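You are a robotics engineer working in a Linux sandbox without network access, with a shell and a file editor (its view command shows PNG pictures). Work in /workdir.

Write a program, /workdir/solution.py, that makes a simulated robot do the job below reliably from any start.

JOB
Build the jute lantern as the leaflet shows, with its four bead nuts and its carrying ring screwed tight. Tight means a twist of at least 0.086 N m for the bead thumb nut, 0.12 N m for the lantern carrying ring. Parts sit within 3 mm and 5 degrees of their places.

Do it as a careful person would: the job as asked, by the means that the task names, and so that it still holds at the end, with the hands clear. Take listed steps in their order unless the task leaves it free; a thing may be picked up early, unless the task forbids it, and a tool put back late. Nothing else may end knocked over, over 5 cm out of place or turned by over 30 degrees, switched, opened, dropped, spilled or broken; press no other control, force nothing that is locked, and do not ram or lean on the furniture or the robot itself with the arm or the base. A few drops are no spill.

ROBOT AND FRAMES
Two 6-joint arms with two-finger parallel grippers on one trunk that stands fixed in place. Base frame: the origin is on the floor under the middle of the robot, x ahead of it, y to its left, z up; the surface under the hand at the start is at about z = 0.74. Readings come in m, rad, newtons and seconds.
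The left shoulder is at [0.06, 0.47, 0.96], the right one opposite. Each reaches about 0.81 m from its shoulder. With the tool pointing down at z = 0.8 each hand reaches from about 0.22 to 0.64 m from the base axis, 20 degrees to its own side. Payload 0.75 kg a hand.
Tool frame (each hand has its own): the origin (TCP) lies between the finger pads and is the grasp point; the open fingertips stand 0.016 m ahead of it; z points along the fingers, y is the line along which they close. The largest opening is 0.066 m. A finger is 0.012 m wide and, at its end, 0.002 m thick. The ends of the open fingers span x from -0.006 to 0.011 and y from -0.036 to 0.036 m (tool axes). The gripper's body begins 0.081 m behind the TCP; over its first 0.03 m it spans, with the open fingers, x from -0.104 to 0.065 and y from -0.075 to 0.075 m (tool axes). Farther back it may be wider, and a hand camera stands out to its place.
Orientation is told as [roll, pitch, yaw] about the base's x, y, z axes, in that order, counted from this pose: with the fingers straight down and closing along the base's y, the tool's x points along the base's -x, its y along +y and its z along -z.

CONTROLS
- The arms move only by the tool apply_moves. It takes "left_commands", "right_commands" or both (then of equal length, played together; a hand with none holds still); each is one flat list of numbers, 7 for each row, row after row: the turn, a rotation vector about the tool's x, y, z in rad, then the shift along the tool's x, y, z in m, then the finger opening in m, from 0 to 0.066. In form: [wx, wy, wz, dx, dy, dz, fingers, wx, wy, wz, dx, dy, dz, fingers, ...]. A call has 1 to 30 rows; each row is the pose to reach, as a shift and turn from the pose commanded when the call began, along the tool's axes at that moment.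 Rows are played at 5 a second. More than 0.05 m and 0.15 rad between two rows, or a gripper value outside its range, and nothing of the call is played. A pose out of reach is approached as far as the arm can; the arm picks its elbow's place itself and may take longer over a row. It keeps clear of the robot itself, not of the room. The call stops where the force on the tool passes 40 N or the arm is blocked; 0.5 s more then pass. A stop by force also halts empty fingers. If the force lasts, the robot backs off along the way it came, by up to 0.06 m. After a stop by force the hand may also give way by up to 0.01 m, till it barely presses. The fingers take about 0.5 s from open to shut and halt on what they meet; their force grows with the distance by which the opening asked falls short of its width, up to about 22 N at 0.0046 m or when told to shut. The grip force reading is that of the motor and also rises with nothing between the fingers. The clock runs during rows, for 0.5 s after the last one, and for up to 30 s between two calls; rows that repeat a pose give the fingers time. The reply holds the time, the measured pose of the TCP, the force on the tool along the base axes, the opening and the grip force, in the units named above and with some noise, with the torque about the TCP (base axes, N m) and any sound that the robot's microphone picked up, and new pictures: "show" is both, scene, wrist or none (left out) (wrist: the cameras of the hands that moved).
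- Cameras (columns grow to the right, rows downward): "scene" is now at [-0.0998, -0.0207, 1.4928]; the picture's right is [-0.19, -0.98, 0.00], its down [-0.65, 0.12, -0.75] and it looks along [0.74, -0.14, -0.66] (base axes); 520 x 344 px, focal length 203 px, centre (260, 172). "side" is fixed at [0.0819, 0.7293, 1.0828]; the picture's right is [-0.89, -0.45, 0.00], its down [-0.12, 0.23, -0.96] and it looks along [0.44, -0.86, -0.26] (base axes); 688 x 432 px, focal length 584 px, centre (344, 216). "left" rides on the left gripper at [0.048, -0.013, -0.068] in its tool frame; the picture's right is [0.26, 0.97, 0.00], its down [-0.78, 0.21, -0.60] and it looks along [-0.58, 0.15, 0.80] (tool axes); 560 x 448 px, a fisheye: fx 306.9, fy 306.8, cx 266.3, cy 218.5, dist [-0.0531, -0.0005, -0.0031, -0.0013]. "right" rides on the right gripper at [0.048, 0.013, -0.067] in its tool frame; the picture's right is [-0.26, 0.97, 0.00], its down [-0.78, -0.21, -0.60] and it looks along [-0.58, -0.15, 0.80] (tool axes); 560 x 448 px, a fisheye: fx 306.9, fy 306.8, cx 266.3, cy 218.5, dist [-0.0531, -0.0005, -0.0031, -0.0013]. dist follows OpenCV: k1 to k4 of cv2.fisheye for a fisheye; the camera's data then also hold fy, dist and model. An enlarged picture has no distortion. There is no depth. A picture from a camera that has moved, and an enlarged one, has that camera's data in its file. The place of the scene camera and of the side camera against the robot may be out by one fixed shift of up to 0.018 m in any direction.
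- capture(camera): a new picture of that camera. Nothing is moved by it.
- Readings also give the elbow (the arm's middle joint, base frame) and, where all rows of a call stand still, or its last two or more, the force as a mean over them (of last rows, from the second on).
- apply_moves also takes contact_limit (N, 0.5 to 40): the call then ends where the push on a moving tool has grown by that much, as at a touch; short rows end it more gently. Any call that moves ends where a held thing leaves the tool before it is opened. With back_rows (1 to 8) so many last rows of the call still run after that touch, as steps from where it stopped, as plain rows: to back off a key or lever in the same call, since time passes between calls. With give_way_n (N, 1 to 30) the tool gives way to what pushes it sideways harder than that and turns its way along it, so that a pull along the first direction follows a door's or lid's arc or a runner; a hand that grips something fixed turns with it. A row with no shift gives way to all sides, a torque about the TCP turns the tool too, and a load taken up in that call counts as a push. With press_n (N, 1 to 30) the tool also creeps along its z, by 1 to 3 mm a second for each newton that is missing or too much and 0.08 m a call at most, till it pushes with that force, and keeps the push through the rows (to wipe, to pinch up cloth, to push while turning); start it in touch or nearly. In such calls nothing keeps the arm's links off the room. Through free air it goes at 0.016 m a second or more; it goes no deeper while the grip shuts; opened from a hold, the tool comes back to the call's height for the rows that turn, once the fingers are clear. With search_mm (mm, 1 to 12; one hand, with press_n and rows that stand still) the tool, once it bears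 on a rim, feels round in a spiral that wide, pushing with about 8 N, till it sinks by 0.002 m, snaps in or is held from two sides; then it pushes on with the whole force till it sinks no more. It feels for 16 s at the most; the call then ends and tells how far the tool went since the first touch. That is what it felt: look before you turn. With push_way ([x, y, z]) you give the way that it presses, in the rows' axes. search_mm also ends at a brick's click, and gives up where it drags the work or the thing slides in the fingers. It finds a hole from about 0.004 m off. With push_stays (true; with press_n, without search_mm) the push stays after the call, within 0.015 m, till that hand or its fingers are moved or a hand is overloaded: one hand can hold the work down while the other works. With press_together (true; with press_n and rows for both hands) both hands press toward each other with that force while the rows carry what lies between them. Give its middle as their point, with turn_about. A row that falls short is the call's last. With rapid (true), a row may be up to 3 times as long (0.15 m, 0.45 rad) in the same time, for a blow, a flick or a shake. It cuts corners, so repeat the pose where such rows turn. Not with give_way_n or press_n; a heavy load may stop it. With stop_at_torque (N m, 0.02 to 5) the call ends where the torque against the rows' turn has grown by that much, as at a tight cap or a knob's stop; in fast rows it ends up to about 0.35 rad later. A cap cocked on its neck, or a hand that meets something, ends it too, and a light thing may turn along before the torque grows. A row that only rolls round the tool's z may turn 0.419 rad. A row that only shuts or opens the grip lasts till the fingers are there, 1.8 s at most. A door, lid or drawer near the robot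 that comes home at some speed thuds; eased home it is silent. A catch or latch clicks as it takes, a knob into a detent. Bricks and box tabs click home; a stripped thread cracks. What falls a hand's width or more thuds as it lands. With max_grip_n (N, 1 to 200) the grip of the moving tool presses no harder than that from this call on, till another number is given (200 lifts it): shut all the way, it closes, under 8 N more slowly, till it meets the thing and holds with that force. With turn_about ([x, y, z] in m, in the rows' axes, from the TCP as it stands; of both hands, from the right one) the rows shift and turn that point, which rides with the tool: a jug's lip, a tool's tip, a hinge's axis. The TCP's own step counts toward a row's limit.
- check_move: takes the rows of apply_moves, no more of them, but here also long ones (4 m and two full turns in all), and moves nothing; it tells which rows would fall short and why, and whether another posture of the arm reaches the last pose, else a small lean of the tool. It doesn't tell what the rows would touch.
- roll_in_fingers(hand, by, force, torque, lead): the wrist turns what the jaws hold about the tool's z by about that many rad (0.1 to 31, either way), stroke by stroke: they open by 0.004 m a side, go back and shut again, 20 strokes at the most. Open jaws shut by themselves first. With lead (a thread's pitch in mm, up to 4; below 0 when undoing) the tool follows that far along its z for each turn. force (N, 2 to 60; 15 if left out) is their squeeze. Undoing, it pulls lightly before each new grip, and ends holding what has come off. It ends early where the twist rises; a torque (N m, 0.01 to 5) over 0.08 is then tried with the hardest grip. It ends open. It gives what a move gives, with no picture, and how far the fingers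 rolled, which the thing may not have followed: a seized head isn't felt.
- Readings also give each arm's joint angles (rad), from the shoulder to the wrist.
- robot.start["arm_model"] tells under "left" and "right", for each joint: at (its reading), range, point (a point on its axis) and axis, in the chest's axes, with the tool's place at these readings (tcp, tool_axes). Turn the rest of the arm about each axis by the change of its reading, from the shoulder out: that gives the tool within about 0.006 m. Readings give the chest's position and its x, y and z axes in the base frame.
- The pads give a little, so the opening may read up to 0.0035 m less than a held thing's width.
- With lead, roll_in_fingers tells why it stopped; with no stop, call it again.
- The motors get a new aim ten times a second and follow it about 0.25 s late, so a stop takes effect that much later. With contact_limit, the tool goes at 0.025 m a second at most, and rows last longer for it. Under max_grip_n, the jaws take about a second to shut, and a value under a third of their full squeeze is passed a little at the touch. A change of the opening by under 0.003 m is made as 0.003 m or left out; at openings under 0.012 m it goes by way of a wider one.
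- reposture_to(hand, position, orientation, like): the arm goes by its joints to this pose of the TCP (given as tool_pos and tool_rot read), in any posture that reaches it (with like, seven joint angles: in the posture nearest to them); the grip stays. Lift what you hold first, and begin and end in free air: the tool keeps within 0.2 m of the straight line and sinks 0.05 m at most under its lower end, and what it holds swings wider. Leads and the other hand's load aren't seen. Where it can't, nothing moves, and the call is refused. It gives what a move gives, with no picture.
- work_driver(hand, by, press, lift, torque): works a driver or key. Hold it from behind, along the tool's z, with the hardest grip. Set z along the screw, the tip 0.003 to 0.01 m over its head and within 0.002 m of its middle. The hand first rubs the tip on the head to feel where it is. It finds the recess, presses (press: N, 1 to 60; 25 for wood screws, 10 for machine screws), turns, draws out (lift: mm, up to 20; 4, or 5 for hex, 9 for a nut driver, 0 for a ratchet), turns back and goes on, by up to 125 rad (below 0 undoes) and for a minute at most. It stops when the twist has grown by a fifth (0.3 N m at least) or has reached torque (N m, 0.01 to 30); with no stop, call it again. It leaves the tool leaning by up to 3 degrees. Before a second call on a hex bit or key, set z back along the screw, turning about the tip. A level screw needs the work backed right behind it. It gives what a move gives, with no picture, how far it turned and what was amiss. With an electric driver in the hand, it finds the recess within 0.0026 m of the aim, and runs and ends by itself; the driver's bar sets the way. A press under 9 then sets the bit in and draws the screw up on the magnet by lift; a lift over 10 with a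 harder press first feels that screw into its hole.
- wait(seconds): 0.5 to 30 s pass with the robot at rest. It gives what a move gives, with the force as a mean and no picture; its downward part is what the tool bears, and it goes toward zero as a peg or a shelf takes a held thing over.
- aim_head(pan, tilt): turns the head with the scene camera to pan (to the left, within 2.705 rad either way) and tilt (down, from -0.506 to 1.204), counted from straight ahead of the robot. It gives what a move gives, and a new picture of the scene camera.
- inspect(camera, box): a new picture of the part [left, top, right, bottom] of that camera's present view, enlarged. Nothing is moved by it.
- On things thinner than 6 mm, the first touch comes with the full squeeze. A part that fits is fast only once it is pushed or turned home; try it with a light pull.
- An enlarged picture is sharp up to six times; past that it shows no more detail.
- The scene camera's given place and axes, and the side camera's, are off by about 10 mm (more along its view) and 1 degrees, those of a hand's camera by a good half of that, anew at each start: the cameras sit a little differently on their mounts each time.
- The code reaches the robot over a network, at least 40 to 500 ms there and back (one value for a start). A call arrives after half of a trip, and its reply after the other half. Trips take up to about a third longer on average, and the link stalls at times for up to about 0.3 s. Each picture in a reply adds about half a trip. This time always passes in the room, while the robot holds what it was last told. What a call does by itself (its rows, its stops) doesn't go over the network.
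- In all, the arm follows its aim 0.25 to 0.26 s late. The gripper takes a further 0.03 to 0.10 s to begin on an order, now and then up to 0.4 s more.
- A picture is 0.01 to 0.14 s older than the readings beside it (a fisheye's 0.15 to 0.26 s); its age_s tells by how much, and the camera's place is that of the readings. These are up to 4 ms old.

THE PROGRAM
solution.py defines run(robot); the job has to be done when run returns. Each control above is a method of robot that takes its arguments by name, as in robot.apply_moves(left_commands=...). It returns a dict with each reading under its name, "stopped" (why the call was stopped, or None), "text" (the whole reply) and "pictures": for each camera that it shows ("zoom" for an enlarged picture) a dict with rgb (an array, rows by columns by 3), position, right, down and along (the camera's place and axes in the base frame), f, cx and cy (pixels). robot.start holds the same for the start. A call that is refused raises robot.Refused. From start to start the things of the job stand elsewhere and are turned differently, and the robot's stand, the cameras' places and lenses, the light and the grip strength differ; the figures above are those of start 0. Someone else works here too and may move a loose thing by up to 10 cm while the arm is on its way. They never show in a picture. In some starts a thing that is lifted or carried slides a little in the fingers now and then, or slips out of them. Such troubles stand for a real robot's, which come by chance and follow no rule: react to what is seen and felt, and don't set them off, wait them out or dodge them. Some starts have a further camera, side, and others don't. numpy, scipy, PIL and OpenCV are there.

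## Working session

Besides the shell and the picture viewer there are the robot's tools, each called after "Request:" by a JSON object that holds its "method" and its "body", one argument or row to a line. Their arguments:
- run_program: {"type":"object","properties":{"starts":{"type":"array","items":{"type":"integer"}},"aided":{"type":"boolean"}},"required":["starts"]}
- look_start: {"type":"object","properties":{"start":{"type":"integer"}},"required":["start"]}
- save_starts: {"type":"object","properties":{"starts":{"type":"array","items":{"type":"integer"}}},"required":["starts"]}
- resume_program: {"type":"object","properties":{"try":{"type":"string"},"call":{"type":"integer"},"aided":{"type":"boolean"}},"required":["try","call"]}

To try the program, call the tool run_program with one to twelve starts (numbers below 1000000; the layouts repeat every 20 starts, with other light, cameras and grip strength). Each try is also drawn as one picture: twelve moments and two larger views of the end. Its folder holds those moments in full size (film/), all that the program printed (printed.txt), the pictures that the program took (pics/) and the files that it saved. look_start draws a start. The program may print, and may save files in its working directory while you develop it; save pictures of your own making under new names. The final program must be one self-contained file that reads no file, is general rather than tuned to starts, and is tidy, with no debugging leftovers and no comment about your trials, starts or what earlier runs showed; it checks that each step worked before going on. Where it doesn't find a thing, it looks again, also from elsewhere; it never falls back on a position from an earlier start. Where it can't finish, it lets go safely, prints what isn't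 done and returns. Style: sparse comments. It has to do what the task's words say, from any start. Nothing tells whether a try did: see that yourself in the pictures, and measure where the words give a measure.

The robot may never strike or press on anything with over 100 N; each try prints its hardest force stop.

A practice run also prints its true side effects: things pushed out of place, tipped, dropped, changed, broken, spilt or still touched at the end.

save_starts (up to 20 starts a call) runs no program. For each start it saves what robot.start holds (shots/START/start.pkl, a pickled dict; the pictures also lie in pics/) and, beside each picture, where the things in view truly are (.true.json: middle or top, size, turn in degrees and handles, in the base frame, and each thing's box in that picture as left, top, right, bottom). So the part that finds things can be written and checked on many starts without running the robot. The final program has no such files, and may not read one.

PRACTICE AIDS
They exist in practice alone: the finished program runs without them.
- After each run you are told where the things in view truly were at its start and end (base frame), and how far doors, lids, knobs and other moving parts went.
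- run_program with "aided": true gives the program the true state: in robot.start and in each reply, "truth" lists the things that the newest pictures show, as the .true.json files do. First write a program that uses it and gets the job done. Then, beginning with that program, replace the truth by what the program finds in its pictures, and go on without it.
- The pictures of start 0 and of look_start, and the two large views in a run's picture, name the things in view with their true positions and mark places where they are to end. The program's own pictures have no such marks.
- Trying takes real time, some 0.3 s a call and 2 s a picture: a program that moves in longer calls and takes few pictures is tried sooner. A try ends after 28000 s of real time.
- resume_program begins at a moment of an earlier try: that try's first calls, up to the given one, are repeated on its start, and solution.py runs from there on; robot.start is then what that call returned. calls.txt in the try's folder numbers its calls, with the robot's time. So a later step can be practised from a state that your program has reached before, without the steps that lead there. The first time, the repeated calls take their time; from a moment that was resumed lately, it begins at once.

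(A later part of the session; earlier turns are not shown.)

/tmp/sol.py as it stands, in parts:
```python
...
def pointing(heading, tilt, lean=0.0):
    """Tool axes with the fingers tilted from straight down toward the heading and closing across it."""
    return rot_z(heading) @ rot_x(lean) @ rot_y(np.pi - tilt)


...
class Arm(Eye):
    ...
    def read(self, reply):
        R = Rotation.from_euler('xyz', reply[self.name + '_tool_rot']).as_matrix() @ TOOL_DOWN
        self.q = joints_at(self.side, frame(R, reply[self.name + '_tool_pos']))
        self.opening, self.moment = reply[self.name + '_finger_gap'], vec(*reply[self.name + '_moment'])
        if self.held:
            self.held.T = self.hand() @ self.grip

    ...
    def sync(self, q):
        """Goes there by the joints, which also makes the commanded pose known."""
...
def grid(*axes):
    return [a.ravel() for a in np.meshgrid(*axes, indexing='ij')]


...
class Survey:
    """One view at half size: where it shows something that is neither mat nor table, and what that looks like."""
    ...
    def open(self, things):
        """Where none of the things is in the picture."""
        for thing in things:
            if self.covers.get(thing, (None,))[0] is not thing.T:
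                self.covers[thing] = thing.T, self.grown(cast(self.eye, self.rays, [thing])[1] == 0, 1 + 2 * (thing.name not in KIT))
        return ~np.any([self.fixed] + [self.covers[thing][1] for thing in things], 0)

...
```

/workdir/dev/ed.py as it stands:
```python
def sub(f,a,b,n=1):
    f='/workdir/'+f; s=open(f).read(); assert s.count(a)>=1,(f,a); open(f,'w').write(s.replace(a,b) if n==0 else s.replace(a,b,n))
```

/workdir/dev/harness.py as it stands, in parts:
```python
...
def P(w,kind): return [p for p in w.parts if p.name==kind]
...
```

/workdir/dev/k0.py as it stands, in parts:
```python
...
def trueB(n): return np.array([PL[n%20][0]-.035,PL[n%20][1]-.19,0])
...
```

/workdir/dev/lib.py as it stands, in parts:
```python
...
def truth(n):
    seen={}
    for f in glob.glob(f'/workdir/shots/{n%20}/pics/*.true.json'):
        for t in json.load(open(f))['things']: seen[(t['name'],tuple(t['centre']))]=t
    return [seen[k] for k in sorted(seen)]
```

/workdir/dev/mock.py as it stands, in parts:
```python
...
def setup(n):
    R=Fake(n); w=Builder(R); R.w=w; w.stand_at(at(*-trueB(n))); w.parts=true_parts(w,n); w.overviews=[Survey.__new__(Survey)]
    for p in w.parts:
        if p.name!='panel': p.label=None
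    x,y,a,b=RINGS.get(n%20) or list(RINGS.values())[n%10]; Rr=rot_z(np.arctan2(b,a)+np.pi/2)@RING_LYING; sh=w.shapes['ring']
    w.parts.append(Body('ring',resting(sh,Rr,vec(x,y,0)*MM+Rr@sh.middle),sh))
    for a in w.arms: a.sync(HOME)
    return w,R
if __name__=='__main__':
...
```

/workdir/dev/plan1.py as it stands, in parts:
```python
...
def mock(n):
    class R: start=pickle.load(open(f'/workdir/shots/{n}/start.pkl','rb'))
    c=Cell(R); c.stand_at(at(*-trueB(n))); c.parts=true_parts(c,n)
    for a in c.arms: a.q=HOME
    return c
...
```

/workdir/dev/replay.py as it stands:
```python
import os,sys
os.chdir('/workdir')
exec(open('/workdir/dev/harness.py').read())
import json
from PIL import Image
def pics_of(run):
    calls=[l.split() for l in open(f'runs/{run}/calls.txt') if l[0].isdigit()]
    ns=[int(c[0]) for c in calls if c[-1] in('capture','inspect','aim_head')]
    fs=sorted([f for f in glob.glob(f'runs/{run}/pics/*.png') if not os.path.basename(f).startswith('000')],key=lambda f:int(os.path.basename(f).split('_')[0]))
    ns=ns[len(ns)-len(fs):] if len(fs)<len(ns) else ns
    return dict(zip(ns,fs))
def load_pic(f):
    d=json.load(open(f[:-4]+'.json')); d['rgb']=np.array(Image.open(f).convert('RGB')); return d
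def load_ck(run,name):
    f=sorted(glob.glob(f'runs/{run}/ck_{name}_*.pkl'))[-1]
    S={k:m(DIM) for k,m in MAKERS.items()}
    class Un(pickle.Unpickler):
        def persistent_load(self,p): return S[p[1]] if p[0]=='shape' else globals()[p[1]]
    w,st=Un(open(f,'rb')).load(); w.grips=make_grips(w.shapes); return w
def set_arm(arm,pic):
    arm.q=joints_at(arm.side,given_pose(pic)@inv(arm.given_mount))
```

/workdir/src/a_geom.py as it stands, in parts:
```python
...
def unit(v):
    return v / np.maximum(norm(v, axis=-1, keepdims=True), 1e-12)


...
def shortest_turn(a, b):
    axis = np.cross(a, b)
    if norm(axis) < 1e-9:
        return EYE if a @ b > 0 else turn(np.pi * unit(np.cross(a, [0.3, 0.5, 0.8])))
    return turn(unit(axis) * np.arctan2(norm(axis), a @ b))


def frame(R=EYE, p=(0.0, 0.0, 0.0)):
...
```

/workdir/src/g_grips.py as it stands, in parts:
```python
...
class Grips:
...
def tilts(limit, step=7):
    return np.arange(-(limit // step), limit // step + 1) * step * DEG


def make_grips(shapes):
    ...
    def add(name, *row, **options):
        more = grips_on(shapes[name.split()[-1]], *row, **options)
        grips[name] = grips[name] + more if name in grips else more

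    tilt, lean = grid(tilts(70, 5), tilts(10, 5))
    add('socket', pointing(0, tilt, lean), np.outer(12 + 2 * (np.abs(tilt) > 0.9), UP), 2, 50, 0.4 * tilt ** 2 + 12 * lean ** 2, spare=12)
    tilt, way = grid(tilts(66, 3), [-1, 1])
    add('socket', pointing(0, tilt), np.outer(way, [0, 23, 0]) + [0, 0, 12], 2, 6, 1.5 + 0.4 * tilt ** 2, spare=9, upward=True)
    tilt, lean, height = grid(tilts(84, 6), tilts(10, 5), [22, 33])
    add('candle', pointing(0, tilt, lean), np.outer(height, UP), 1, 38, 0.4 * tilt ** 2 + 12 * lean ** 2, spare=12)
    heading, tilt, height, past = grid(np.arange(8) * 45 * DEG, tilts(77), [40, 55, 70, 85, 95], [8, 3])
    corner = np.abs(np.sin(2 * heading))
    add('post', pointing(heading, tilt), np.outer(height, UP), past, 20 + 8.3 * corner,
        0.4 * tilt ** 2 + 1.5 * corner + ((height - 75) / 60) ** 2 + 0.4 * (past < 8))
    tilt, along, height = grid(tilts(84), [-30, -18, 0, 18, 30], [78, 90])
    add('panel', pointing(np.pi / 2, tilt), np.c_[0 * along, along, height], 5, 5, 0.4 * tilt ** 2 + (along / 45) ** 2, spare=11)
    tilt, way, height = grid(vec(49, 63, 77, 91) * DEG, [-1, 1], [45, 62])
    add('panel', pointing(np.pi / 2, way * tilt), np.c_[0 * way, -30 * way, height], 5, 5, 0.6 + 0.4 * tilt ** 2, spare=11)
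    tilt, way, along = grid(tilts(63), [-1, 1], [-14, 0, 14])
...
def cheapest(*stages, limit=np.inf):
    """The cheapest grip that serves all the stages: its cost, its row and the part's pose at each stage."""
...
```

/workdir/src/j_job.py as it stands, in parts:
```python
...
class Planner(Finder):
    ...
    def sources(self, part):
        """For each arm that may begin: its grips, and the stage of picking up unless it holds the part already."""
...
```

```bash
cd /workdir && cat src/f_survey.py; python3 dev/mock.py -v --candle 15
```

```text
# ---------------------------------------------------------------- what lies on the bench

KIT = dict(panel=4, plate=1, roof=1, post=4, socket=1, candle=1, nut=4, ring=1)
# The range of brightness, red-green and yellow-blue in which each surface shows; other surfaces may look like anything.
RANGES = dict(wood=[(-0.6, -0.03, 0.0), (1, 0.24, 0.47)], jute=[(-0.7, 0.03, 0.1), (0.4, 0.25, 0.35)],
              cord=[(-1.3, 0.1, 0.2), (0.3, 0.36, 0.55)],
              walnut=[(-3, 0.12, 0.12), (-0.45, 0.42, 0.5)], hollow=[(-3, 0.05, 0.05), (-0.6, 0.5, 0.5)],
              red=[(-3, 0.55, 0.2), (1, 2, 2)], wax=[(-0.75, -0.1, -0.03), (1, 0.12, 0.2)],
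              brass=[(-3, -0.2, 0.45), (1, 0.5, 2)], steel=[(-3, -0.3, 0.5), (1, 0.5, 2)])


def yawed(R, span, step):
    return list(rot_z(np.arange(0, span, step) * DEG) @ R)


ON_SIDE, RING_LYING = rot_x(np.pi / 2), rot_x(101.5 * DEG)
POSTURES = dict(panel=[yawed(EYE, 180, 15)], plate=[yawed(EYE, 90, 10)], roof=[yawed(EYE, 90, 10)], socket=[[EYE]], nut=[[EYE]],
                post=[yawed(EYE, 90, 30), yawed(ON_SIDE, 180, 9)], candle=[[EYE], yawed(ON_SIDE, 360, 20)],
                ring=[yawed(RING_LYING, 360, 20)])
ASPECTS = dict(post=yawed(EYE, 360, 30), ring=RING_LYING.T @ yawed(RING_LYING, 360, 24),
               nut=[EYE] + yawed(rot_x(np.pi / 4), 360, 60) + yawed(ON_SIDE, 180, 30))


def ground(points):
    x, y = points[..., 0] / MM, points[..., 1] / MM
    return np.where((x > DIM['mat_x0']) & (x < DIM['mat_x1']) & (np.abs(y) < DIM['mat_y']), 0, -DIM['mat_t'] * MM)


def resting(shape, R, middle):
    """The pose in which the shape, turned by R, rests on the bench with its middle over this point."""
    T = frame(R, middle - R @ shape.middle)
    corners = carry(T, shape.corners)
    return shifted(T, UP * (ground(0.5 * (corners + middle)) - corners[:, 2]).max())


def local_mean(values, weights, width):
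    sums = np.dstack([values * weights, weights]).astype(np.float32)
    sums = cv2.blur(cv2.blur(sums, (width, width)), (width, width))
    return sums[..., :-1] / (sums[..., -1:] + 1e-4)


class Survey:
    """One view at half size: where it shows something that is neither mat nor table, and what that looks like."""

    def __init__(self, view, bench, things):
        self.view, self.eye = view, view.camera.p
        self.size = tuple(view.lens.size.astype(int)[::-1] // 2)
        pixels = 2 * np.c_[tuple(grid(*map(range, self.size)))][:, ::-1] + 0.5
        self.rays = view.rays(pixels)
        depth, _, paint, rise = cast(self.eye, self.rays, [bench])
        mat, table = ((view.lens.shows(pixels) & (paint == PAINT[name]) & (rise > least)).reshape(self.size)
                      for name, least in (('mat', -1), ('table', 0.5)))
        self.fixed, self.covers = self.grown(~(mat | table)), {}
        self.grain = (2 * depth / view.lens.f[0]).reshape(self.size)
        fine = tones(view.level(1))
        tone = self.halved(fine)
        teal = np.clip((tone[..., 1:] @ vec(-0.88, -0.47) - 0.06) / 0.13, 0, 1)
        fringe = cv2.dilate((fine[..., 1] < -0.04).astype(np.uint8), np.ones((5, 5), np.uint8))
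        weights = plain = (table & self.open(things) & (teal < 0.5))[..., None]
        for _ in range(3):
            usual = local_mean(tone, weights, int(np.clip(0.04 / np.median(self.grain), 9, 60)))
            weights = plain * np.exp(-np.sum(((tone - usual) / [0.12, 0.06, 0.06]) ** 2, -1, keepdims=True))
        odd = np.sum(((fine - cv2.resize(usual, fine.shape[1::-1])) * [1, 2, 2]) ** 2, -1)
        rough = (fine[..., 0] - cv2.GaussianBlur(fine[..., 0], (0, 0), 2.0)) ** 2
        odd, rough = (np.sqrt(cv2.GaussianBlur(self.halved(values * (1 - fringe)), (0, 0), 0.7)) for values in (odd, rough))
        brown = self.grown(table) & (tone[..., 1:].max(-1) < 0.5)
        self.thing = np.where(brown, np.clip((odd - 0.08) / 0.12, 0, 1), 1) * (1 - teal)
        self.signs = np.repeat(self.thing[None], len(PAINT), 0)
        for name, (low, high) in RANGES.items():
            beyond = np.maximum(np.maximum(low - tone, tone - high), 0) / [0.25, 0.07, 0.08]
            self.signs[PAINT[name]] *= np.exp(-np.sum(beyond ** 2, -1))
        self.signs[PAINT['cord']] *= np.where(brown, np.clip(rough / 0.06, 0.2, 1), 1)

    def halved(self, picture):
        return cv2.resize(picture.astype(np.float32), self.size[::-1], interpolation=cv2.INTER_AREA)

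    def grown(self, mask, by=1):
        return cv2.dilate(mask.reshape(self.size).astype(np.uint8), np.ones((2 * by + 1, 2 * by + 1), np.uint8)) > 0

    def open(self, things):
        """Where none of the things is in the picture."""
        for thing in things:
            if self.covers.get(thing, (None,))[0] is not thing.T:
                self.covers[thing] = thing.T, self.grown(cast(self.eye, self.rays, [thing])[1] == 0, 1 + 2 * (thing.name not in KIT))
        return ~np.any([self.fixed] + [self.covers[thing][1] for thing in things], 0)

    def cell(self, point):
        return (self.view.project(point)[0, ::-1] - 0.5) / 2

    def match(self, body, free, reach=0):
        """Slides the body's likeness over the picture; returns the best rating, its shift, the share shown and the share filled."""
        middle = carry(body.T, body.shape.middle)
        radius = body.shape.radius / norm(middle - self.eye) * self.view.lens.f[0] / 2
        step = max(int(radius / 10), 1)
        marks = np.arange(-int(1.3 * radius / step) - 2, int(1.3 * radius / step) + 3) * step
        cells = np.c_[tuple(grid(marks, marks))] + np.round(self.cell(middle)).astype(int)
        _, owner, paint, _ = cast(self.eye, self.view.rays(2 * cells[:, ::-1] + 0.5), [body])
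        inside = owner == 0
        used = cv2.dilate(inside.reshape(len(marks), -1).astype(np.uint8), np.ones((5, 5), np.uint8)).ravel() > 0
        cells, inside, paint = cells[used], inside[used], paint[used]
        if not inside.any():
            return 0, vec(0, 0), 0, 0
        marks = np.arange(-int(reach * radius / step), int(reach * radius / step) + 1) * step
        shifts = np.c_[tuple(grid(marks, marks))]
        row, column = (np.clip(cells[:, k] + shifts[:, k:k + 1], 0, self.size[k] - 1) for k in (0, 1))
        shown = free[row, column]

        def mean(values, where):
            return np.sum(values * shown * where, 1) / (np.sum(shown * where, 1) + 1e-3)

        share, thing = shown[:, inside].mean(1), self.thing[row, column]
        rating = np.sqrt(share) * mean(self.signs[paint, row, column], inside) * (1 - 0.6 * mean(thing, ~inside))
        k = rating.argmax()
        return rating[k], shifts[k], share[k], mean(thing, inside)[k]

    def bare(self, points, things):
        """Which of the points show as plain mat or table."""
        plain = ~self.grown(~self.open(things) | (self.thing > 0.5))
        row, column = np.clip(self.view.project(points)[:, ::-1] / 2, 0, np.subtract(self.size, 1)).astype(int).T
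        return plain[row, column]

    def search(self, kind, shape, things):
        """For each likely spot, the best rated pose that a part of this kind has there in each posture."""
        free = self.open(things)
        paints = np.intersect1d(np.concatenate([solid[1] for solid in shape.solids]), [PAINT[name] for name in RANGES])
        width = int(max(1.2 * shape.radius / np.median(self.grain[free] if free.any() else self.grain), 2)) | 1
        signs = cv2.blur(self.signs[paints].max(0) * free, (width, width))
        for _ in range(5):
            if signs.max() < 0.12:
                break
            peak = np.array(np.unravel_index(signs.argmax(), self.size))
            cv2.circle(signs, peak[::-1].tolist(), width, 0, -1)
            yield [max((self.tried(Body(kind, self.under(shape, R, peak), shape), free) for R in posture), key=first)
                   for posture in POSTURES[kind]]

    def tried(self, body, free):
        rating, shift, *_ = self.match(body, free, 0.8)
        return rating, self.under(body.shape, body.T[:3, :3], self.cell(carry(body.T, body.shape.middle)) + shift)

    def under(self, shape, R, cell):
        """The resting pose whose middle shows in that cell."""
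        T = resting(shape, R, 0 * UP)
        for _ in range(2):
            T = resting(shape, R, self.view.on_level(2 * cell[::-1] + 0.5, carry(T, shape.middle)[2])[0])
        return T
[2 10s] PLAN candle 4.74 pick right
[8 28s] PLAN candle 3.69 set_down right
[15 52s] PLAN candle 2.80 pick right
[21 76s] PLAN candle 2.65 set_down right
[28 97s] PLAN candle 0.73 pick right
[33 115s] PLAN candle 0.71 insert right
[43 151s] PLACED candle 1 0.00 -0.00 0.00
15 151s cpu150 | can: picR4.7 setR3.7 picR2.8 setR2.7 picR0.7 insR0.7
```

```bash
cd /workdir && cat > /tmp/r15.py <<'EOF'
exec(open('/workdir/dev/replay.py').read())
w=load_ck('017_start75','1')
w.overviews=[Survey.__new__(Survey)]; Survey.bare=lambda s,p,t:np.ones(len(p),bool)
for a in w.arms: a.q=HOME
c=P(w,'candle')[0]
ax=unit(vec(56.95,-5.94,0)); c.T=frame(shortest_turn(UP,ax),vec(154.6,-294.9,9.2)*MM)
def rep():
  for arm,(g,(st,)) in w.sources(c).items():
    n=np.isfinite(st.cost).sum(); cost,j,p=cheapest(st)
    print(arm.name,'reachable',n,'of',st.cost.size,cost)
    if p:
        T=p[0]@g.T[j]; print('  z',T[:3,2],'y',T[:3,1],'p',T[:3,3]/MM)
rep()
L=w.leaflet.T; w.leaflet.T=at(.4,0,0); rep(); w.leaflet.T=L
print([t for t in truth(15) if 'candle' in t['name']],trueB(15))
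print(set(t['name'] for t in truth(15)))
EOF
python3 /tmp/r15.py; ls runs/017_start75/looks | tail -3; ls shots/15 shots/15/pics
```

```text
right reachable 0 of 13920 inf
left reachable 0 of 13920 inf
right reachable 0 of 13920 inf
left reachable 0 of 13920 inf
[{'name': 'battery candle', 'centre': [0.688, -0.343, 0.759], 'size': [0.038, 0.038, 0.057], 'yaw': 85.0, 'tilt': 91, 'foot_top_z': [0.736, 0.781], 'box': [-54, 187, -44, 212]}, {'name': 'brass candle socket', 'centre': [0.426, 0.233, 0.758], 'size': [0.05, 0.05, 0.018], 'yaw': 71.0, 'tilt': 0, 'foot_top_z': [0.749, 0.767], 'box': [159, 119, 209, 169]}] [ 0.51 -0.05  0.75]
{'rosette panel', 'lattice panel', 'battery candle', 'lantern roof', 'lantern top plate', 'grooved lantern post', 'bead thumb nut', 'brass candle socket'}
040.jpg
041.jpg
042.jpg
shots/15:
pics
start.pkl

shots/15/pics:
000_left.json
000_left.png
000_left.true.json
000_right.json
000_right.png
000_right.true.json
000_scene.json
000_scene.png
000_scene.true.json
000_side.json
000_side.png
000_side.true.json
```

```bash
cd /workdir && python3 - <<'EOF'
exec(open('/workdir/dev/ed.py').read())
sub('src/g_grips.py',"""    heading, tilt, height, past = grid(np.arange(8)""","""    tilt = tilts(144, 12)[np.abs(tilts(144, 12)) > 1.6]
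    add('candle', pointing(0, tilt), (0, 0, 22), 1, 38, 0.5, spare=12)
    heading, tilt, height, past = grid(np.arange(8)""")
sub('dev/mock.py',"    for a in w.arms: a.sync(HOME)\n    return w,R","""    if n%20==15: P(w,'candle')[0].T=frame(shortest_turn(UP,unit(vec(56.95,-5.94,0))),vec(154.6,-294.9,9.2)*MM); w.leaflet.T=at(.191,-.033,0,2*DEG)
    for a in w.arms: a.sync(HOME)\n    return w,R""")
EOF
python3 /tmp/r15.py | head -4; python3 dev/mock.py -v --candle 15; python3 - <<'EOF'
exec(open('/workdir/dev/lib.py').read())
for n in range(20):
    B=trueB(n)
    print(n,[(t['name'].split()[-1][:3],tuple(int(x) for x in (np.array(t['centre'])-B)*1e3),t['tilt']) for t in truth(n) if t['name'].split()[-1] in('candle','socket','roof')])
EOF
```

```text
right reachable 115 of 14400 0.7695446723615574
  z [ 0.3  -0.06 -0.95] y [ 0.1   0.99 -0.03] p [ 175.6  -296.67   24.67]
left reachable 0 of 14400 inf
right reachable 115 of 14400 0.6950851742465349
[2 10s] PLAN candle 3.66 pick right
[7 26s] PLAN candle 3.41 set_down right
[14 48s] PLAN candle 2.93 pick right
[20 67s] PLAN candle 2.79 set_down right
[27 88s] PLAN candle 0.73 pick right
[33 108s] PLAN candle 0.71 insert right
[43 143s] PLACED candle 1 0.00 -0.00 0.00
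15 143s cpu150 | can: picR3.7 setR3.4 picR2.9 setR2.8 picR0.7 insR0.7
0 [('can', (-167, -285, 28), 0), ('soc', (-67, 353, 9), 0), ('roo', (35, -189, 38), 0)]
1 [('can', (-75, -377, 28), 0), ('soc', (-76, 280, 9), 0), ('roo', (24, -175, 38), 0)]
2 [('can', (-49, -414, 19), 0), ('soc', (-156, 333, 9), 0), ('roo', (-18, -158, 38), 0)]
3 [('can', (-157, -287, 28), 0), ('soc', (-145, 273, 9), 0), ('roo', (39, -173, 38), 0)]
4 [('can', (-55, -326, 28), 0), ('soc', (-136, 384, 9), 0), ('roo', (31, -164, 38), 0)]
5 [('can', (38, -323, 28), 0), ('soc', (-92, 264, 9), 0), ('roo', (12, -199, 38), 0)]
6 [('can', (121, -313, 28), 0), ('soc', (-98, 359, 9), 0), ('roo', (35, -189, 38), 0)]
7 [('can', (149, -271, 24), 19), ('soc', (27, 382, 9), 0), ('roo', (35, -190, 38), 0)]
8 [('can', (126, -283, 28), 0), ('soc', (-124, 258, 9), 0), ('roo', (25, -147, 38), 0)]
9 [('can', (-130, -260, 28), 0), ('soc', (-94, 400, 7), 17), ('roo', (22, -179, 38), 0)]
10 [('can', (40, -310, 28), 0), ('soc', (-150, 357, 9), 0), ('roo', (35, -190, 38), 0)]
11 [('can', (-22, -412, 19), 0), ('soc', (-87, 367, 9), 0), ('roo', (0, -187, 38), 0)]
12 [('can', (-68, -383, 28), 0), ('soc', (-136, 330, 9), 0), ('roo', (35, -189, 38), 0)]
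13 [('can', (-158, -410, 19), 0), ('soc', (-105, 388, 9), 0), ('roo', (35, -190, 38), 0)]
14 [('can', (-98, -259, 28), 0), ('soc', (128, 313, 9), 0), ('roo', (43, -175, 38), 0)]
15 [('can', (182, -298, 10), 91), ('soc', (-79, 278, 9), 0), ('roo', (23, -165, 38), 0)]
16 [('can', (-140, -256, 28), 0), ('soc', (-113, 383, 9), 0), ('roo', (1, -191, 38), 0)]
17 [('can', (-98, -285, 28), 0), ('soc', (-142, 367, 9), 0), ('roo', (35, -190, 38), 0)]
18 [('can', (36, -337, 28), 0), ('soc', (-91, 379, 9), 0), ('roo', (35, -190, 38), 0)]
19 [('can', (-70, -317, 28), 0), ('soc', (-114, 373, 9), 0), ('roo', (29, -173, 38), 0)]
```

```bash
cd /workdir && grep -nE "STEP|insert|PLACED|TROUBLE" runs/017_start62/log.txt | cut -c1-170 | sed -n '/STEP 3/,/STEP 4/p'; for s in 62 64 68 69 70 71 72 74 76 77 81; do echo "== $s"; grep -E "STEP|insert" runs/017_start$s/log.txt | awk '/STEP/{printf "%s%s:", (n?n" ":""), $5; n=0} /insert/{n++} END{print n}'; done
```

```text
142:[278 547s] STEP 3 post
151:[295 593s] PLAN post 0.89 insert right
154:[303 613s] insert post h 138.46 due inf misses 0 [-1.5   0.21 -0.07  1.41 -3.37] [-0.07  0.06  0.08]
157:[313 624s] insert post h 127.51 due 127.00 misses 0 [ 0.03 -0.52 -0.18  2.37 -0.8 ] [-0.12  0.08  0.19]
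160:[324 637s] insert post h 127.27 due 127.00 misses 1 [ 0.22 -0.67  2.21  1.07  0.73] [-0.13  0.13  0.19]
163:[335 649s] insert post h 125.17 due 127.00 misses 2 [ 0.27 -0.28 -2.29  0.43 -0.2 ] [-0.16  0.19  0.21]
166:[345 661s] insert post h 106.42 due 106.00 misses 0 [ 0.24  0.13 -0.65  0.47  0.85] [-0.07  0.07  0.02]
169:[352 669s] insert post h 106.50 due 106.00 misses 1 [0.59 0.03 1.84 0.4  0.36] [-0.2   0.17 -0.01]
172:[360 678s] insert post h 102.21 due 106.00 misses 2 [-0.01 -0.11 -2.2   0.26 -0.6 ] [-0.03  0.13  0.13]
175:[362 684s] insert post h 75.02 due 82.21 misses 0 [-0.17  0.1  -0.2   0.25  0.1 ] [-0.07 -0.09 -0.17]
178:[364 688s] insert post h 50.88 due 55.02 misses 0 [-0.25  0.27  0.02  0.24  0.1 ] [-0.09  0.18  0.18]
181:[366 692s] insert post h 22.84 due 30.88 misses 0 [ 0.38  0.33 -0.04 -0.34  0.  ] [-0.04  0.06  0.14]
184:[372 696s] insert post h 3.75 due 4.00 misses 0 [-0.04  0.11 -0.45  0.13  0.29] [-0.28  0.28  0.31]
187:[377 701s] insert post h 4.41 due 1.30 misses 0 [ 0.08  0.25 -0.34  0.47  0.74] [-0.11  0.3   0.06]
190:[384 708s] insert post h 4.67 due 4.00 misses 1 [0.37 0.34 1.98 0.31 0.67] [-0.19  0.24  0.17]
193:[391 716s] insert post h 3.76 due 4.00 misses 2 [ 0.16  0.24 -2.65 -0.27  0.09] [-0.14  0.26  0.15]
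196:[396 721s] insert post h 3.68 due 1.30 misses 0 [ 0.23  0.38 -0.62  0.26  0.38] [-0.16  0.16 -0.1 ]
199:[407 734s] insert post h 3.64 due 1.68 misses 1 [-0.1   0.41  1.81 -0.06  0.17] [-0.26  0.32  0.17]
202:[415 742s] insert post h 4.33 due 1.64 misses 2 [-0.15  0.51 -2.61  0.05  0.4 ] [-0.14  0.3  -0.04]
205:[422 750s] insert post h 3.99 due 4.00 misses 3 [ 0.04  0.59 -0.23  0.07  0.73] [-0.12  0.42  0.27]
208:[427 756s] insert post h 3.98 due 1.30 misses 0 [-0.03  0.77 -0.61 -0.22  0.63] [-0.07  0.49  0.2 ]
211:[438 768s] insert post h 4.38 due 2.00 misses 1 [-0.03  0.58  1.57 -0.08  0.67] [-0.13  0.34 -0.07]
214:[449 781s] insert post h 4.61 due 4.00 misses 2 [ 0.02  0.32 -2.54  0.22  0.6 ] [-0.21  0.38  0.3 ]
217:[456 789s] insert post h 4.18 due 4.00 misses 3 [ 0.02  0.65 -0.3  -0.24  0.72] [-0.08  0.46  0.2 ]
220:[467 802s] insert post h 4.43 due 4.00 misses 4 [-0.14 -0.01  2.14  0.31  0.41] [-0.16  0.15 -0.21]
223:[478 814s] insert post h 4.99 due 4.00 misses 5 [ 0.04  0.3  -2.56  0.43  0.67] [-0.31  0.29 -0.08]
226:[489 827s] insert post h 4.26 due 4.00 misses 6 [-0.    0.25 -0.2   0.41  0.68] [-0.09  0.41 -0.09]
229:[500 840s] insert post h 4.58 due 4.00 misses 7 [ 0.33 -0.01  2.29  0.29  0.2 ] [-0.24  0.19 -0.13]
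232:[507 847s] insert post h 3.88 due 4.00 misses 8 [-0.29  0.26 -2.8  -0.27  0.09] [-0.21  0.34  0.16]
235:[512 852s] insert post h -0.41 due 1.30 misses 0 [ 0.05  0.02 -0.04  0.17  0.03] [ 0.    0.14 -0.13]
238:[519 860s] PLACED post 0.78 0.18 0.24 0.13
240:[519 860s] STEP 4 post
== 62
socket:3 candle:3 post:8 post:29 post:8 post:8
== 64
post:8 post:8 post:9 post:8 plate:4 roof:5 ring:3 :0
== 68
socket:3 candle:4 post:8 post:9 post:8 post:8 panel:10 panel:7 panel:7
== 69
post:8 post:9 post:8 post:9 plate:4 roof:93 :1
== 70
post:8 post:8 post:8 post:8 plate:4 roof:1 :0
== 71
post:8 post:8 post:8 post:9 plate:4 roof:51 :1
== 72
post:9 post:8 post:8 post:9 plate:4 roof:63 :1
== 74
socket:3 candle:4 post:9 post:8 post:8 post:8 panel:7 panel:7 panel:7 panel:7
== 76
socket:4 candle:5 post:8 post:8 post:9 post:9 panel:7 panel:7 panel:7
== 77
socket:3 candle:9 post:9 post:8 post:8 post:8 panel:7 panel:7 panel:7 panel:7
== 81
post:9 post:8 post:8 post:9 plate:4 roof:55 ring:31 :1
```

```bash
cd /workdir && cat dev/lib.py; tail -qn1 runs/017_start{62,64,68,74,77,81}/printed.txt runs/020_start64/printed.txt; free -g | head -2; df -h /workdir | tail -1; du -sh runs/017_start77 runs/017_start77/*/ runs
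```

```text
import glob,os,pickle,sys,time,json
os.environ['OPENBLAS_NUM_THREADS']='1'
for _f in sorted(glob.glob('/workdir/src/*.py')): exec(compile(open(_f).read(),_f,'exec'))
np.set_printoptions(precision=2,suppress=True,linewidth=200)
def overlay(view,things,wanted=None,scale=1.0,spacing=4):
    e=visible_edges(view,things,wanted or things,spacing)
    im=cv2.resize(view.rgb,None,fx=scale,fy=scale,interpolation=cv2.INTER_CUBIC).copy()
    for u in (e['uv']+.5)*scale-.5: cv2.circle(im,tuple(np.round(u*16).astype(int)),12,(255,0,255),-1,cv2.LINE_AA,4)
    return im
def sheet(ims,out,cols=3,labels=None):
    h=max(m.shape[0] for m in ims);w=max(m.shape[1] for m in ims)
    W=np.zeros((h*((len(ims)+cols-1)//cols),w*cols,3),np.uint8)
    for i,m in enumerate(ims):
        m=np.ascontiguousarray(m).copy()
        if labels: cv2.putText(m,str(labels[i]),(4,16),0,.55,(255,255,0),1,cv2.LINE_AA)
        W[h*(i//cols):h*(i//cols)+m.shape[0],w*(i%cols):w*(i%cols)+m.shape[1]]=m
    cv2.imwrite(out,W[...,::-1])
PL=[(0.54,0.145),(0.59,0.145),(0.59,0.145),(0.54,-0.005),(0.49,0.095),(0.54,0.045),(0.54,0.095),(0.54,-0.005),(0.59,0.095),(0.54,0.045),(0.49,-0.005),(0.49,-0.005),(0.54,0.145),(0.54,0.045),(0.54,0.095),(0.54,0.145),(0.59,0.045),(0.49,0.195),(0.49,0.045),(0.54,0.045)]
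def trueB(n): return np.array([PL[n%20][0]-.035,PL[n%20][1]-.19,.749])
def truth(n):
    seen={}
    for f in glob.glob(f'/workdir/shots/{n%20}/pics/*.true.json'):
        for t in json.load(open(f))['things']: seen[(t['name'],tuple(t['centre']))]=t
    return [seen[k] for k in sorted(seen)]
calls 690 robot s 1187.6 cpu 129 MB 260
calls 753 robot s 1452.5 cpu 149 MB 255
calls 741 robot s 1135.2 cpu 140 MB 261
calls 734 robot s 1192.5 cpu 134 MB 266
calls 721 robot s 1142.4 cpu 132 MB 252
calls 1379 robot s 1451.7 cpu 203 MB 255
calls 687 robot s 1203.5 cpu 20 MB 221
               total        used        free      shared  buff/cache   available
Mem:               3           0           3           0           0           3
/dev/vda        252G  6.8G   75G   9% /
162M	runs/017_start77
5.1G	runs
```

```bash
cd /workdir && cat src/c_vision.py
```

```text
# ---------------------------------------------------------------- matching shapes to pictures

class Body:
    """A thing or a camera: its pose in the kit's frame and how unsure that is."""

    def __init__(self, name, T, shape=None, cov=None):
        self.name, self.T, self.shape, self.cov = name, T, shape, cov
        self.riders, self.label, self.shown = [], None, 1.0

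    @property
    def p(self):
        return self.T[:3, 3]


def given_pose(picture):
    return squared(frame(np.c_[picture['right'], picture['down'], picture['along']], picture['position']))


class Lens:
    def __init__(self, picture):
        self.f = vec(picture['f'], picture.get('fy', picture['f']))
        self.centre = vec(picture['cx'], picture['cy']) - 0.5
        self.dist = np.array(picture['dist'], float) if picture.get('model') == 'fisheye' else None
        self.size = vec(*picture['rgb'].shape[1::-1])

    def bend(self, angle):
        return angle * (1 + sum(k * angle ** (2 * i + 2) for i, k in enumerate(self.dist)))

    def project(self, local):
        if self.dist is None:
            return local[:, :2] / np.maximum(local[:, 2:], 1e-4) * self.f + self.centre
        angle = np.minimum(np.arctan2(norm(local[:, :2], axis=1), local[:, 2]), 1.45)
        return unit(local[:, :2]) * self.bend(angle)[:, None] * self.f + self.centre

    def rays(self, pixels):
        flat = (pixels - self.centre) / self.f
        if self.dist is None:
            return unit(np.c_[flat, np.ones(len(flat))])
        angles = np.linspace(0, 1.45, 600)
        angle = np.interp(norm(flat, axis=1), self.bend(angles), angles)[:, None]
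        return np.c_[unit(flat) * np.sin(angle), np.cos(angle)]

    def shows(self, pixels, margin=3):
        inside = np.all((pixels > margin) & (pixels < self.size - 1 - margin), axis=1)
        return inside if self.dist is None else inside & (norm((pixels - self.centre) / self.f, axis=1) < 0.96)


def tones(rgb):
    r, g, b = np.moveaxis(np.log((rgb.astype(np.float32) + 10) / 180), -1, 0)
    return np.stack([(r + g + b) / 3, r - g, (r + g) / 2 - b], -1)


class View:
    def __init__(self, picture, camera):
        self.camera, self.lens, self.rgb = camera, Lens(picture), picture['rgb']
        self.levels = {}

    def level(self, k):
        if k not in self.levels:
            self.levels = {k: cv2.GaussianBlur(self.rgb.astype(np.float32), (0, 0), 0.6 * k)}
        return self.levels[k]

    def project(self, points):
        return self.lens.project(carry(inv(self.camera.T), np.atleast_2d(points)))

    def sample(self, points):
        return cv2.remap(self.rgb, self.project(points)[None].astype(np.float32), None, cv2.INTER_LINEAR)[0]

    def rays(self, pixels):
        return self.lens.rays(np.atleast_2d(pixels)) @ self.camera.T[:3, :3].T

    def on_level(self, pixels, z):
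        rays = self.rays(pixels)
        return self.camera.p + rays * ((z - self.camera.p[2]) / np.minimum(rays[:, 2], -1e-3))[:, None]


def cast(eye, rays, things):
    """For each ray: distance, index of the thing hit, paint and upward part of the normal."""
    n = len(rays)
    depth, owner, paint, rise = np.full(n, 9.0), np.full(n, -1), np.zeros(n, int), np.zeros(n)

    def near(origin, ways, middle, radius):
        gap = middle - origin
        rest = gap @ gap - radius ** 2
        return np.flatnonzero(ways @ gap > np.sqrt(rest)) if rest > 0 else np.arange(len(ways))

    for k, thing in enumerate(things):
        shape, R = thing.shape, thing.T[:3, :3]
        some = near(eye, rays, R @ shape.middle + thing.p, shape.radius)
        if not len(some):
            continue
        origin, ways = (eye - thing.p) @ R, rays[some] @ R
        for planes, paints, middle, radius, _, _ in shape.solids:
            few = near(origin, ways, middle, radius)
            if not len(few):
                continue
            slope = ways[few] @ planes[:, :3].T
            t = -(planes[:, :3] @ origin + planes[:, 3]) / np.where(slope == 0, 1e-12, slope)
            entering = np.where(slope < 0, t, -np.inf)
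            face, enter = entering.argmax(1), entering.max(1)
            hit = (enter > 0.02) & (enter < np.where(slope >= 0, t, np.inf).min(1)) & (enter < depth[some[few]])
            i, face = some[few[hit]], face[hit]
            depth[i], owner[i], paint[i], rise[i] = enter[hit], k, paints[face], planes[face, :3] @ R[2]
    return depth, owner, paint, rise


def visible_edges(view, things, wanted, spacing):
    """Outline samples of the wanted things that this view shows, with the surfaces on their two sides."""
    eye, parts = view.camera.p, []
    for k, thing in enumerate(things):
        if thing in wanted:
            points, tangents, *rest = thing.shape.outline(carry(inv(thing.T), eye))
            parts.append([carry(thing.T, points), tangents @ thing.T[:3, :3].T, *rest, np.full(len(points), k)])
    X, tangent, length, weight, rank, owner = (np.concatenate(p) for p in zip(*parts))
    uv = view.project(X)
    along = (view.project(X + tangent * 1e-5) - uv) / 1e-5
    distance = norm(X - eye, axis=1)
    keep = np.flatnonzero(view.lens.shows(uv) & (weight > 0) & (rank * spacing < norm(along, axis=1) * length)
                          & ((X - eye) @ view.camera.T[:3, 2] > 0.2 * distance))
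    X, uv, weight, owner, distance = X[keep], uv[keep], weight[keep], owner[keep], distance[keep]
    normal = unit(along[keep]) @ vec([0, 1], [-1, 0])
    grain = distance / view.lens.f[0]
    aside = normal * np.maximum(0.8, 0.45 * MM / grain)[:, None]
    depth, hit, paint, rise = (a.reshape(2, -1) for a in cast(eye, view.rays(np.r_[uv - aside, uv + aside]), things))
    slack = 3.5 * MM + 4 * grain
    own = hit == owner
    seen = np.any(own & (np.abs(depth - distance) < 2 * slack), 0) & np.all(depth > distance - np.where(own, 2, 1) * slack, 0)
    seen &= np.any(depth > distance - 0.3 * MM - grain, 0) | ((depth[0] + depth[1]) / 2 > distance - slack / 3)
    flat = np.all(own, 0) & (paint[0] == paint[1]) & (np.abs(rise[0] - rise[1]) < 0.02) & (rise[0] > 0.7)
    seen &= ~flat | (np.abs(depth[0] - depth[1]) > slack)
    X, uv, normal = X[seen], uv[seen], normal[seen]
    pull = np.stack([np.sum((view.project(X + EYE[i] * 1e-5) - uv) * normal, 1) for i in range(3)], 1) / 1e-5
    return dict(X=X, uv=uv, normal=normal, pull=pull, weight=weight[seen], owner=owner[seen],
                paint=paint[:, seen], rise=rise[:, seen])


def hue_match(seen, paint):
    expected = PALETTE[paint][:, None]
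    bleach = np.clip((seen[..., 0] - 0.05) / 0.3, 0, 1) + 0.6 * np.clip((-1.2 - seen[..., 0]) / 0.7, 0, 1)
    hue = expected[..., 1:3]
    share = np.sum(seen[..., 1:] * hue, -1) / np.maximum(np.sum(hue * hue, -1), 1e-6)
    miss = seen[..., 1:] - hue * np.clip(share, 0.85 * (1 - bleach), 1.3)[..., None]
    return np.exp(-0.5 * np.sum(miss * miss, -1) / expected[..., 3] ** 2)


def edge_candidates(view, edges, scale, reach, count=4):
    """The likeliest places of each edge along its normal (pixels), and their strengths."""
    steps = np.arange(-reach - 3, reach + 4) * scale
    normal = edges['normal']
    colour = 0
    for side in (-1.5, 0, 1.5):
        middle = edges['uv'] + normal[:, ::-1] * [side * scale, -side * scale]
        grid = (middle[:, None] + normal[:, None] * steps[:, None]).astype(np.float32)
        colour = colour + cv2.remap(view.level(scale), grid, None, cv2.INTER_LINEAR, borderMode=cv2.BORDER_REPLICATE) / 3
    profile = tones(colour)
    change = profile[:, 4:-2] - profile[:, 2:-4]
    size = norm(change * [1, 1.3, 1], axis=-1)
    paint = edges['paint']
    shade = PALETTE[paint, 0] + 0.35 * edges['rise']
    known = np.all(PALETTE[paint, 3] < 1, 0)
    contrast = np.where(known, shade[1] - shade[0], 0)[:, None]
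    doubt = np.where(change[..., 0] * contrast < 0, np.clip(np.abs(contrast) / 0.3 - 0.9, 0, 1), 0)
    hue = np.where(known[:, None], PALETTE[paint[1], 1:3] - PALETTE[paint[0], 1:3], 0)
    hue_step = np.sum(change[..., 1:] * unit(hue)[:, None], -1)
    by_hue = norm(hue, axis=1)[:, None] > 0.55
    size = np.where(by_hue, 1.3 * np.maximum(hue_step, 0) + 0.2 * size, size)
    trust = (0.04 + hue_match(profile[:, :-6], paint[0]) * hue_match(profile[:, 6:], paint[1])) * (1 - 0.85 * doubt * ~by_hue)
    before, centre, after = size[:, :-2], size[:, 1:-1], size[:, 2:]
    strength = np.where((centre > before) & (centre >= after), centre ** 2 / (centre ** 2 + 0.006) * trust[:, 1:-1], 0)
    strength *= 0.4 + 0.6 * centre / np.maximum(centre.max(1, keepdims=True), 1e-6)
    best = np.argsort(-strength, 1)[:, :count]
    rows = np.arange(len(best))[:, None]
    slope = colour[:, 2:] - colour[:, :-2]
    way = slope[rows, best + 3] / (colour[rows, best + 4] + 10) ** 2
    way = np.where(by_hue[..., None], (hue @ vec([1, -1, 0], [0.5, 0.5, -1]))[:, None] / (colour[rows, best + 4] + 10), way)
    near = np.sum(slope[rows[..., None], best[..., None] + np.arange(1, 6)] * way[:, :, None], -1)
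    top = 1 + near[..., 1:4].argmax(-1)
    before, centre, after = (np.take_along_axis(near, top[..., None] + k, -1)[..., 0] for k in (-1, 0, 1))
    place = steps[best + 2 + top] + scale * np.clip(0.5 * (after - before) / np.maximum(2 * centre - before - after, 1e-9), -0.5, 0.5)
    return place, strength[rows, best]


def settle(J, place, strength, weight, width, mean, root, starts):
    """Annealed soft matching in units of the prior, from several starts; returns the best step and its information."""
    A = (J @ root / width[:, None]).astype(np.float32)
    place = ((place - (J @ mean)[:, None]) / width[:, None]).astype(np.float32)
    strength, weight, size = strength.astype(np.float32), weight.astype(np.float32), A.shape[1]
    z, loose = starts
    z = z.astype(np.float32)
    pairs = (A[:, :, None] * A[:, None, :]).reshape(len(A), -1)
    for n, sigma in enumerate(np.r_[np.geomspace(max(loose, 1.0), 1.0, 7), 1.0, 1.0].astype(np.float32)):
        miss = place - (z @ A.T)[:, :, None]
        fitness = strength * np.exp(np.maximum(-0.5 * (miss / sigma) ** 2, -30))
        total = fitness.sum(2) + 0.12
        score = np.log(total / 0.12) @ weight * 0.25 - 0.5 * np.sum(z * z, 1)
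        if n in (4, 8):
            order = np.argsort(-score)[:6 if n == 4 else 1]
            z, miss, fitness, total = z[order], miss[order], fitness[order], total[order]
        share = weight / total * 0.25 / sigma ** 2
        H = ((fitness.sum(2) * share) @ pairs).reshape(-1, size, size).astype(float) + np.eye(size)
        z = z + np.linalg.solve(H, (((fitness * miss).sum(2) * share) @ A - z)[..., None])[..., 0].astype(np.float32)
    return z[0].astype(float), H[0], 1 - 0.12 / total[0]


def fit(views, things, free, wanted=None, starts=24, rounds=4, spacing=7.0):
    """Moves the free bodies so that the outlines of the wanted things fall on the pictures' edges.

    Returns, for each wanted thing, the share of its visible outline that was found and the number of its samples.
    """
    wanted = things if wanted is None else wanted
    prior = [body.T for body in free]
    groups = [[body] + [rider for rider in body.riders if rider not in free] for body in free]
    size = 6 * len(free)
    root = np.zeros((size, size))
    for k, body in enumerate(free):
        values, axes = np.linalg.eigh(body.cov)
        root[6 * k:6 * k + 6, 6 * k:6 * k + 6] = axes * np.sqrt(np.maximum(values, 1e-14))
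    doubt, random, result = root, np.random.default_rng(0), {thing: (0.0, 0) for thing in wanted}
    for n in range(rounds):
        rows = []
        for view in views:
            edges = visible_edges(view, things, wanted, spacing * (1.5 if n == 0 and rounds > 2 else 1))
            if not len(edges['X']):
                continue
            J = np.zeros((len(edges['X']), size))
            for k, body in enumerate(free):
                sign = -1 if body is view.camera else np.isin(edges['owner'], [i for i, thing in enumerate(things) if thing in groups[k]])
                J[:, 6 * k:6 * k + 6] = np.c_[np.cross(edges['X'] - body.p, edges['pull']), edges['pull']] * np.reshape(sign, (-1, 1))
            unsure = np.percentile(norm(J @ doubt, axis=1), 75)
            scale = int(np.clip(round(unsure / 6), 1, 6))
            place, strength = edge_candidates(view, edges, scale, int(np.clip(2.8 * unsure / scale + 5, 6, 26)))
            grain = norm(edges['pull'], axis=1) * MM
            width = np.hypot(0.8 * scale, 0.2 * grain)
            rows.append((J, place, strength, edges['weight'], width, edges['owner'], np.full(len(J), unsure) / width))
        if not rows:
            return result
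        J, place, strength, weight, width, owner, loose = (np.concatenate(part) for part in zip(*rows))
        mean = np.concatenate([twist_between(body.T, T) for body, T in zip(free, prior)])
        loose = float(np.percentile(loose, 75))
        count = starts if n == 0 else max(starts // 4, 1) if loose > 2 else 1
        trial = random.normal(size=(count, size)) * 1.2
        trial[0] = 0
        z, H, found = settle(J, place, strength, weight, width, mean, root,
                             (np.linalg.solve(root, doubt @ trial.T - mean[:, None]).T, loose * (0.5 if count > 1 else 1)))
        step = mean + root @ z
        for k, body in enumerate(free):
            move = nudged(body.T, step[6 * k:6 * k + 6]) @ inv(body.T)
            for member in groups[k]:
                member.T = squared(move @ member.T)
        values, axes = np.linalg.eigh(H)
        doubt = root @ axes * np.minimum(np.maximum(4 / np.sqrt(values), 0.3 ** (n + 1)), 1)
        result = {thing: (float(found[mine].mean()), int(mine.sum())) if mine.any() else (0.0, 0)
                  for thing in wanted for mine in [owner == things.index(thing)]}
        if loose < 2 and np.percentile(np.abs(J @ step) / width, 90) < 0.7:
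            break
    cov = root @ np.linalg.solve(H, root.T)
    for k, body in enumerate(free):
        body.cov = cov[6 * k:6 * k + 6, 6 * k:6 * k + 6]
    return result
```

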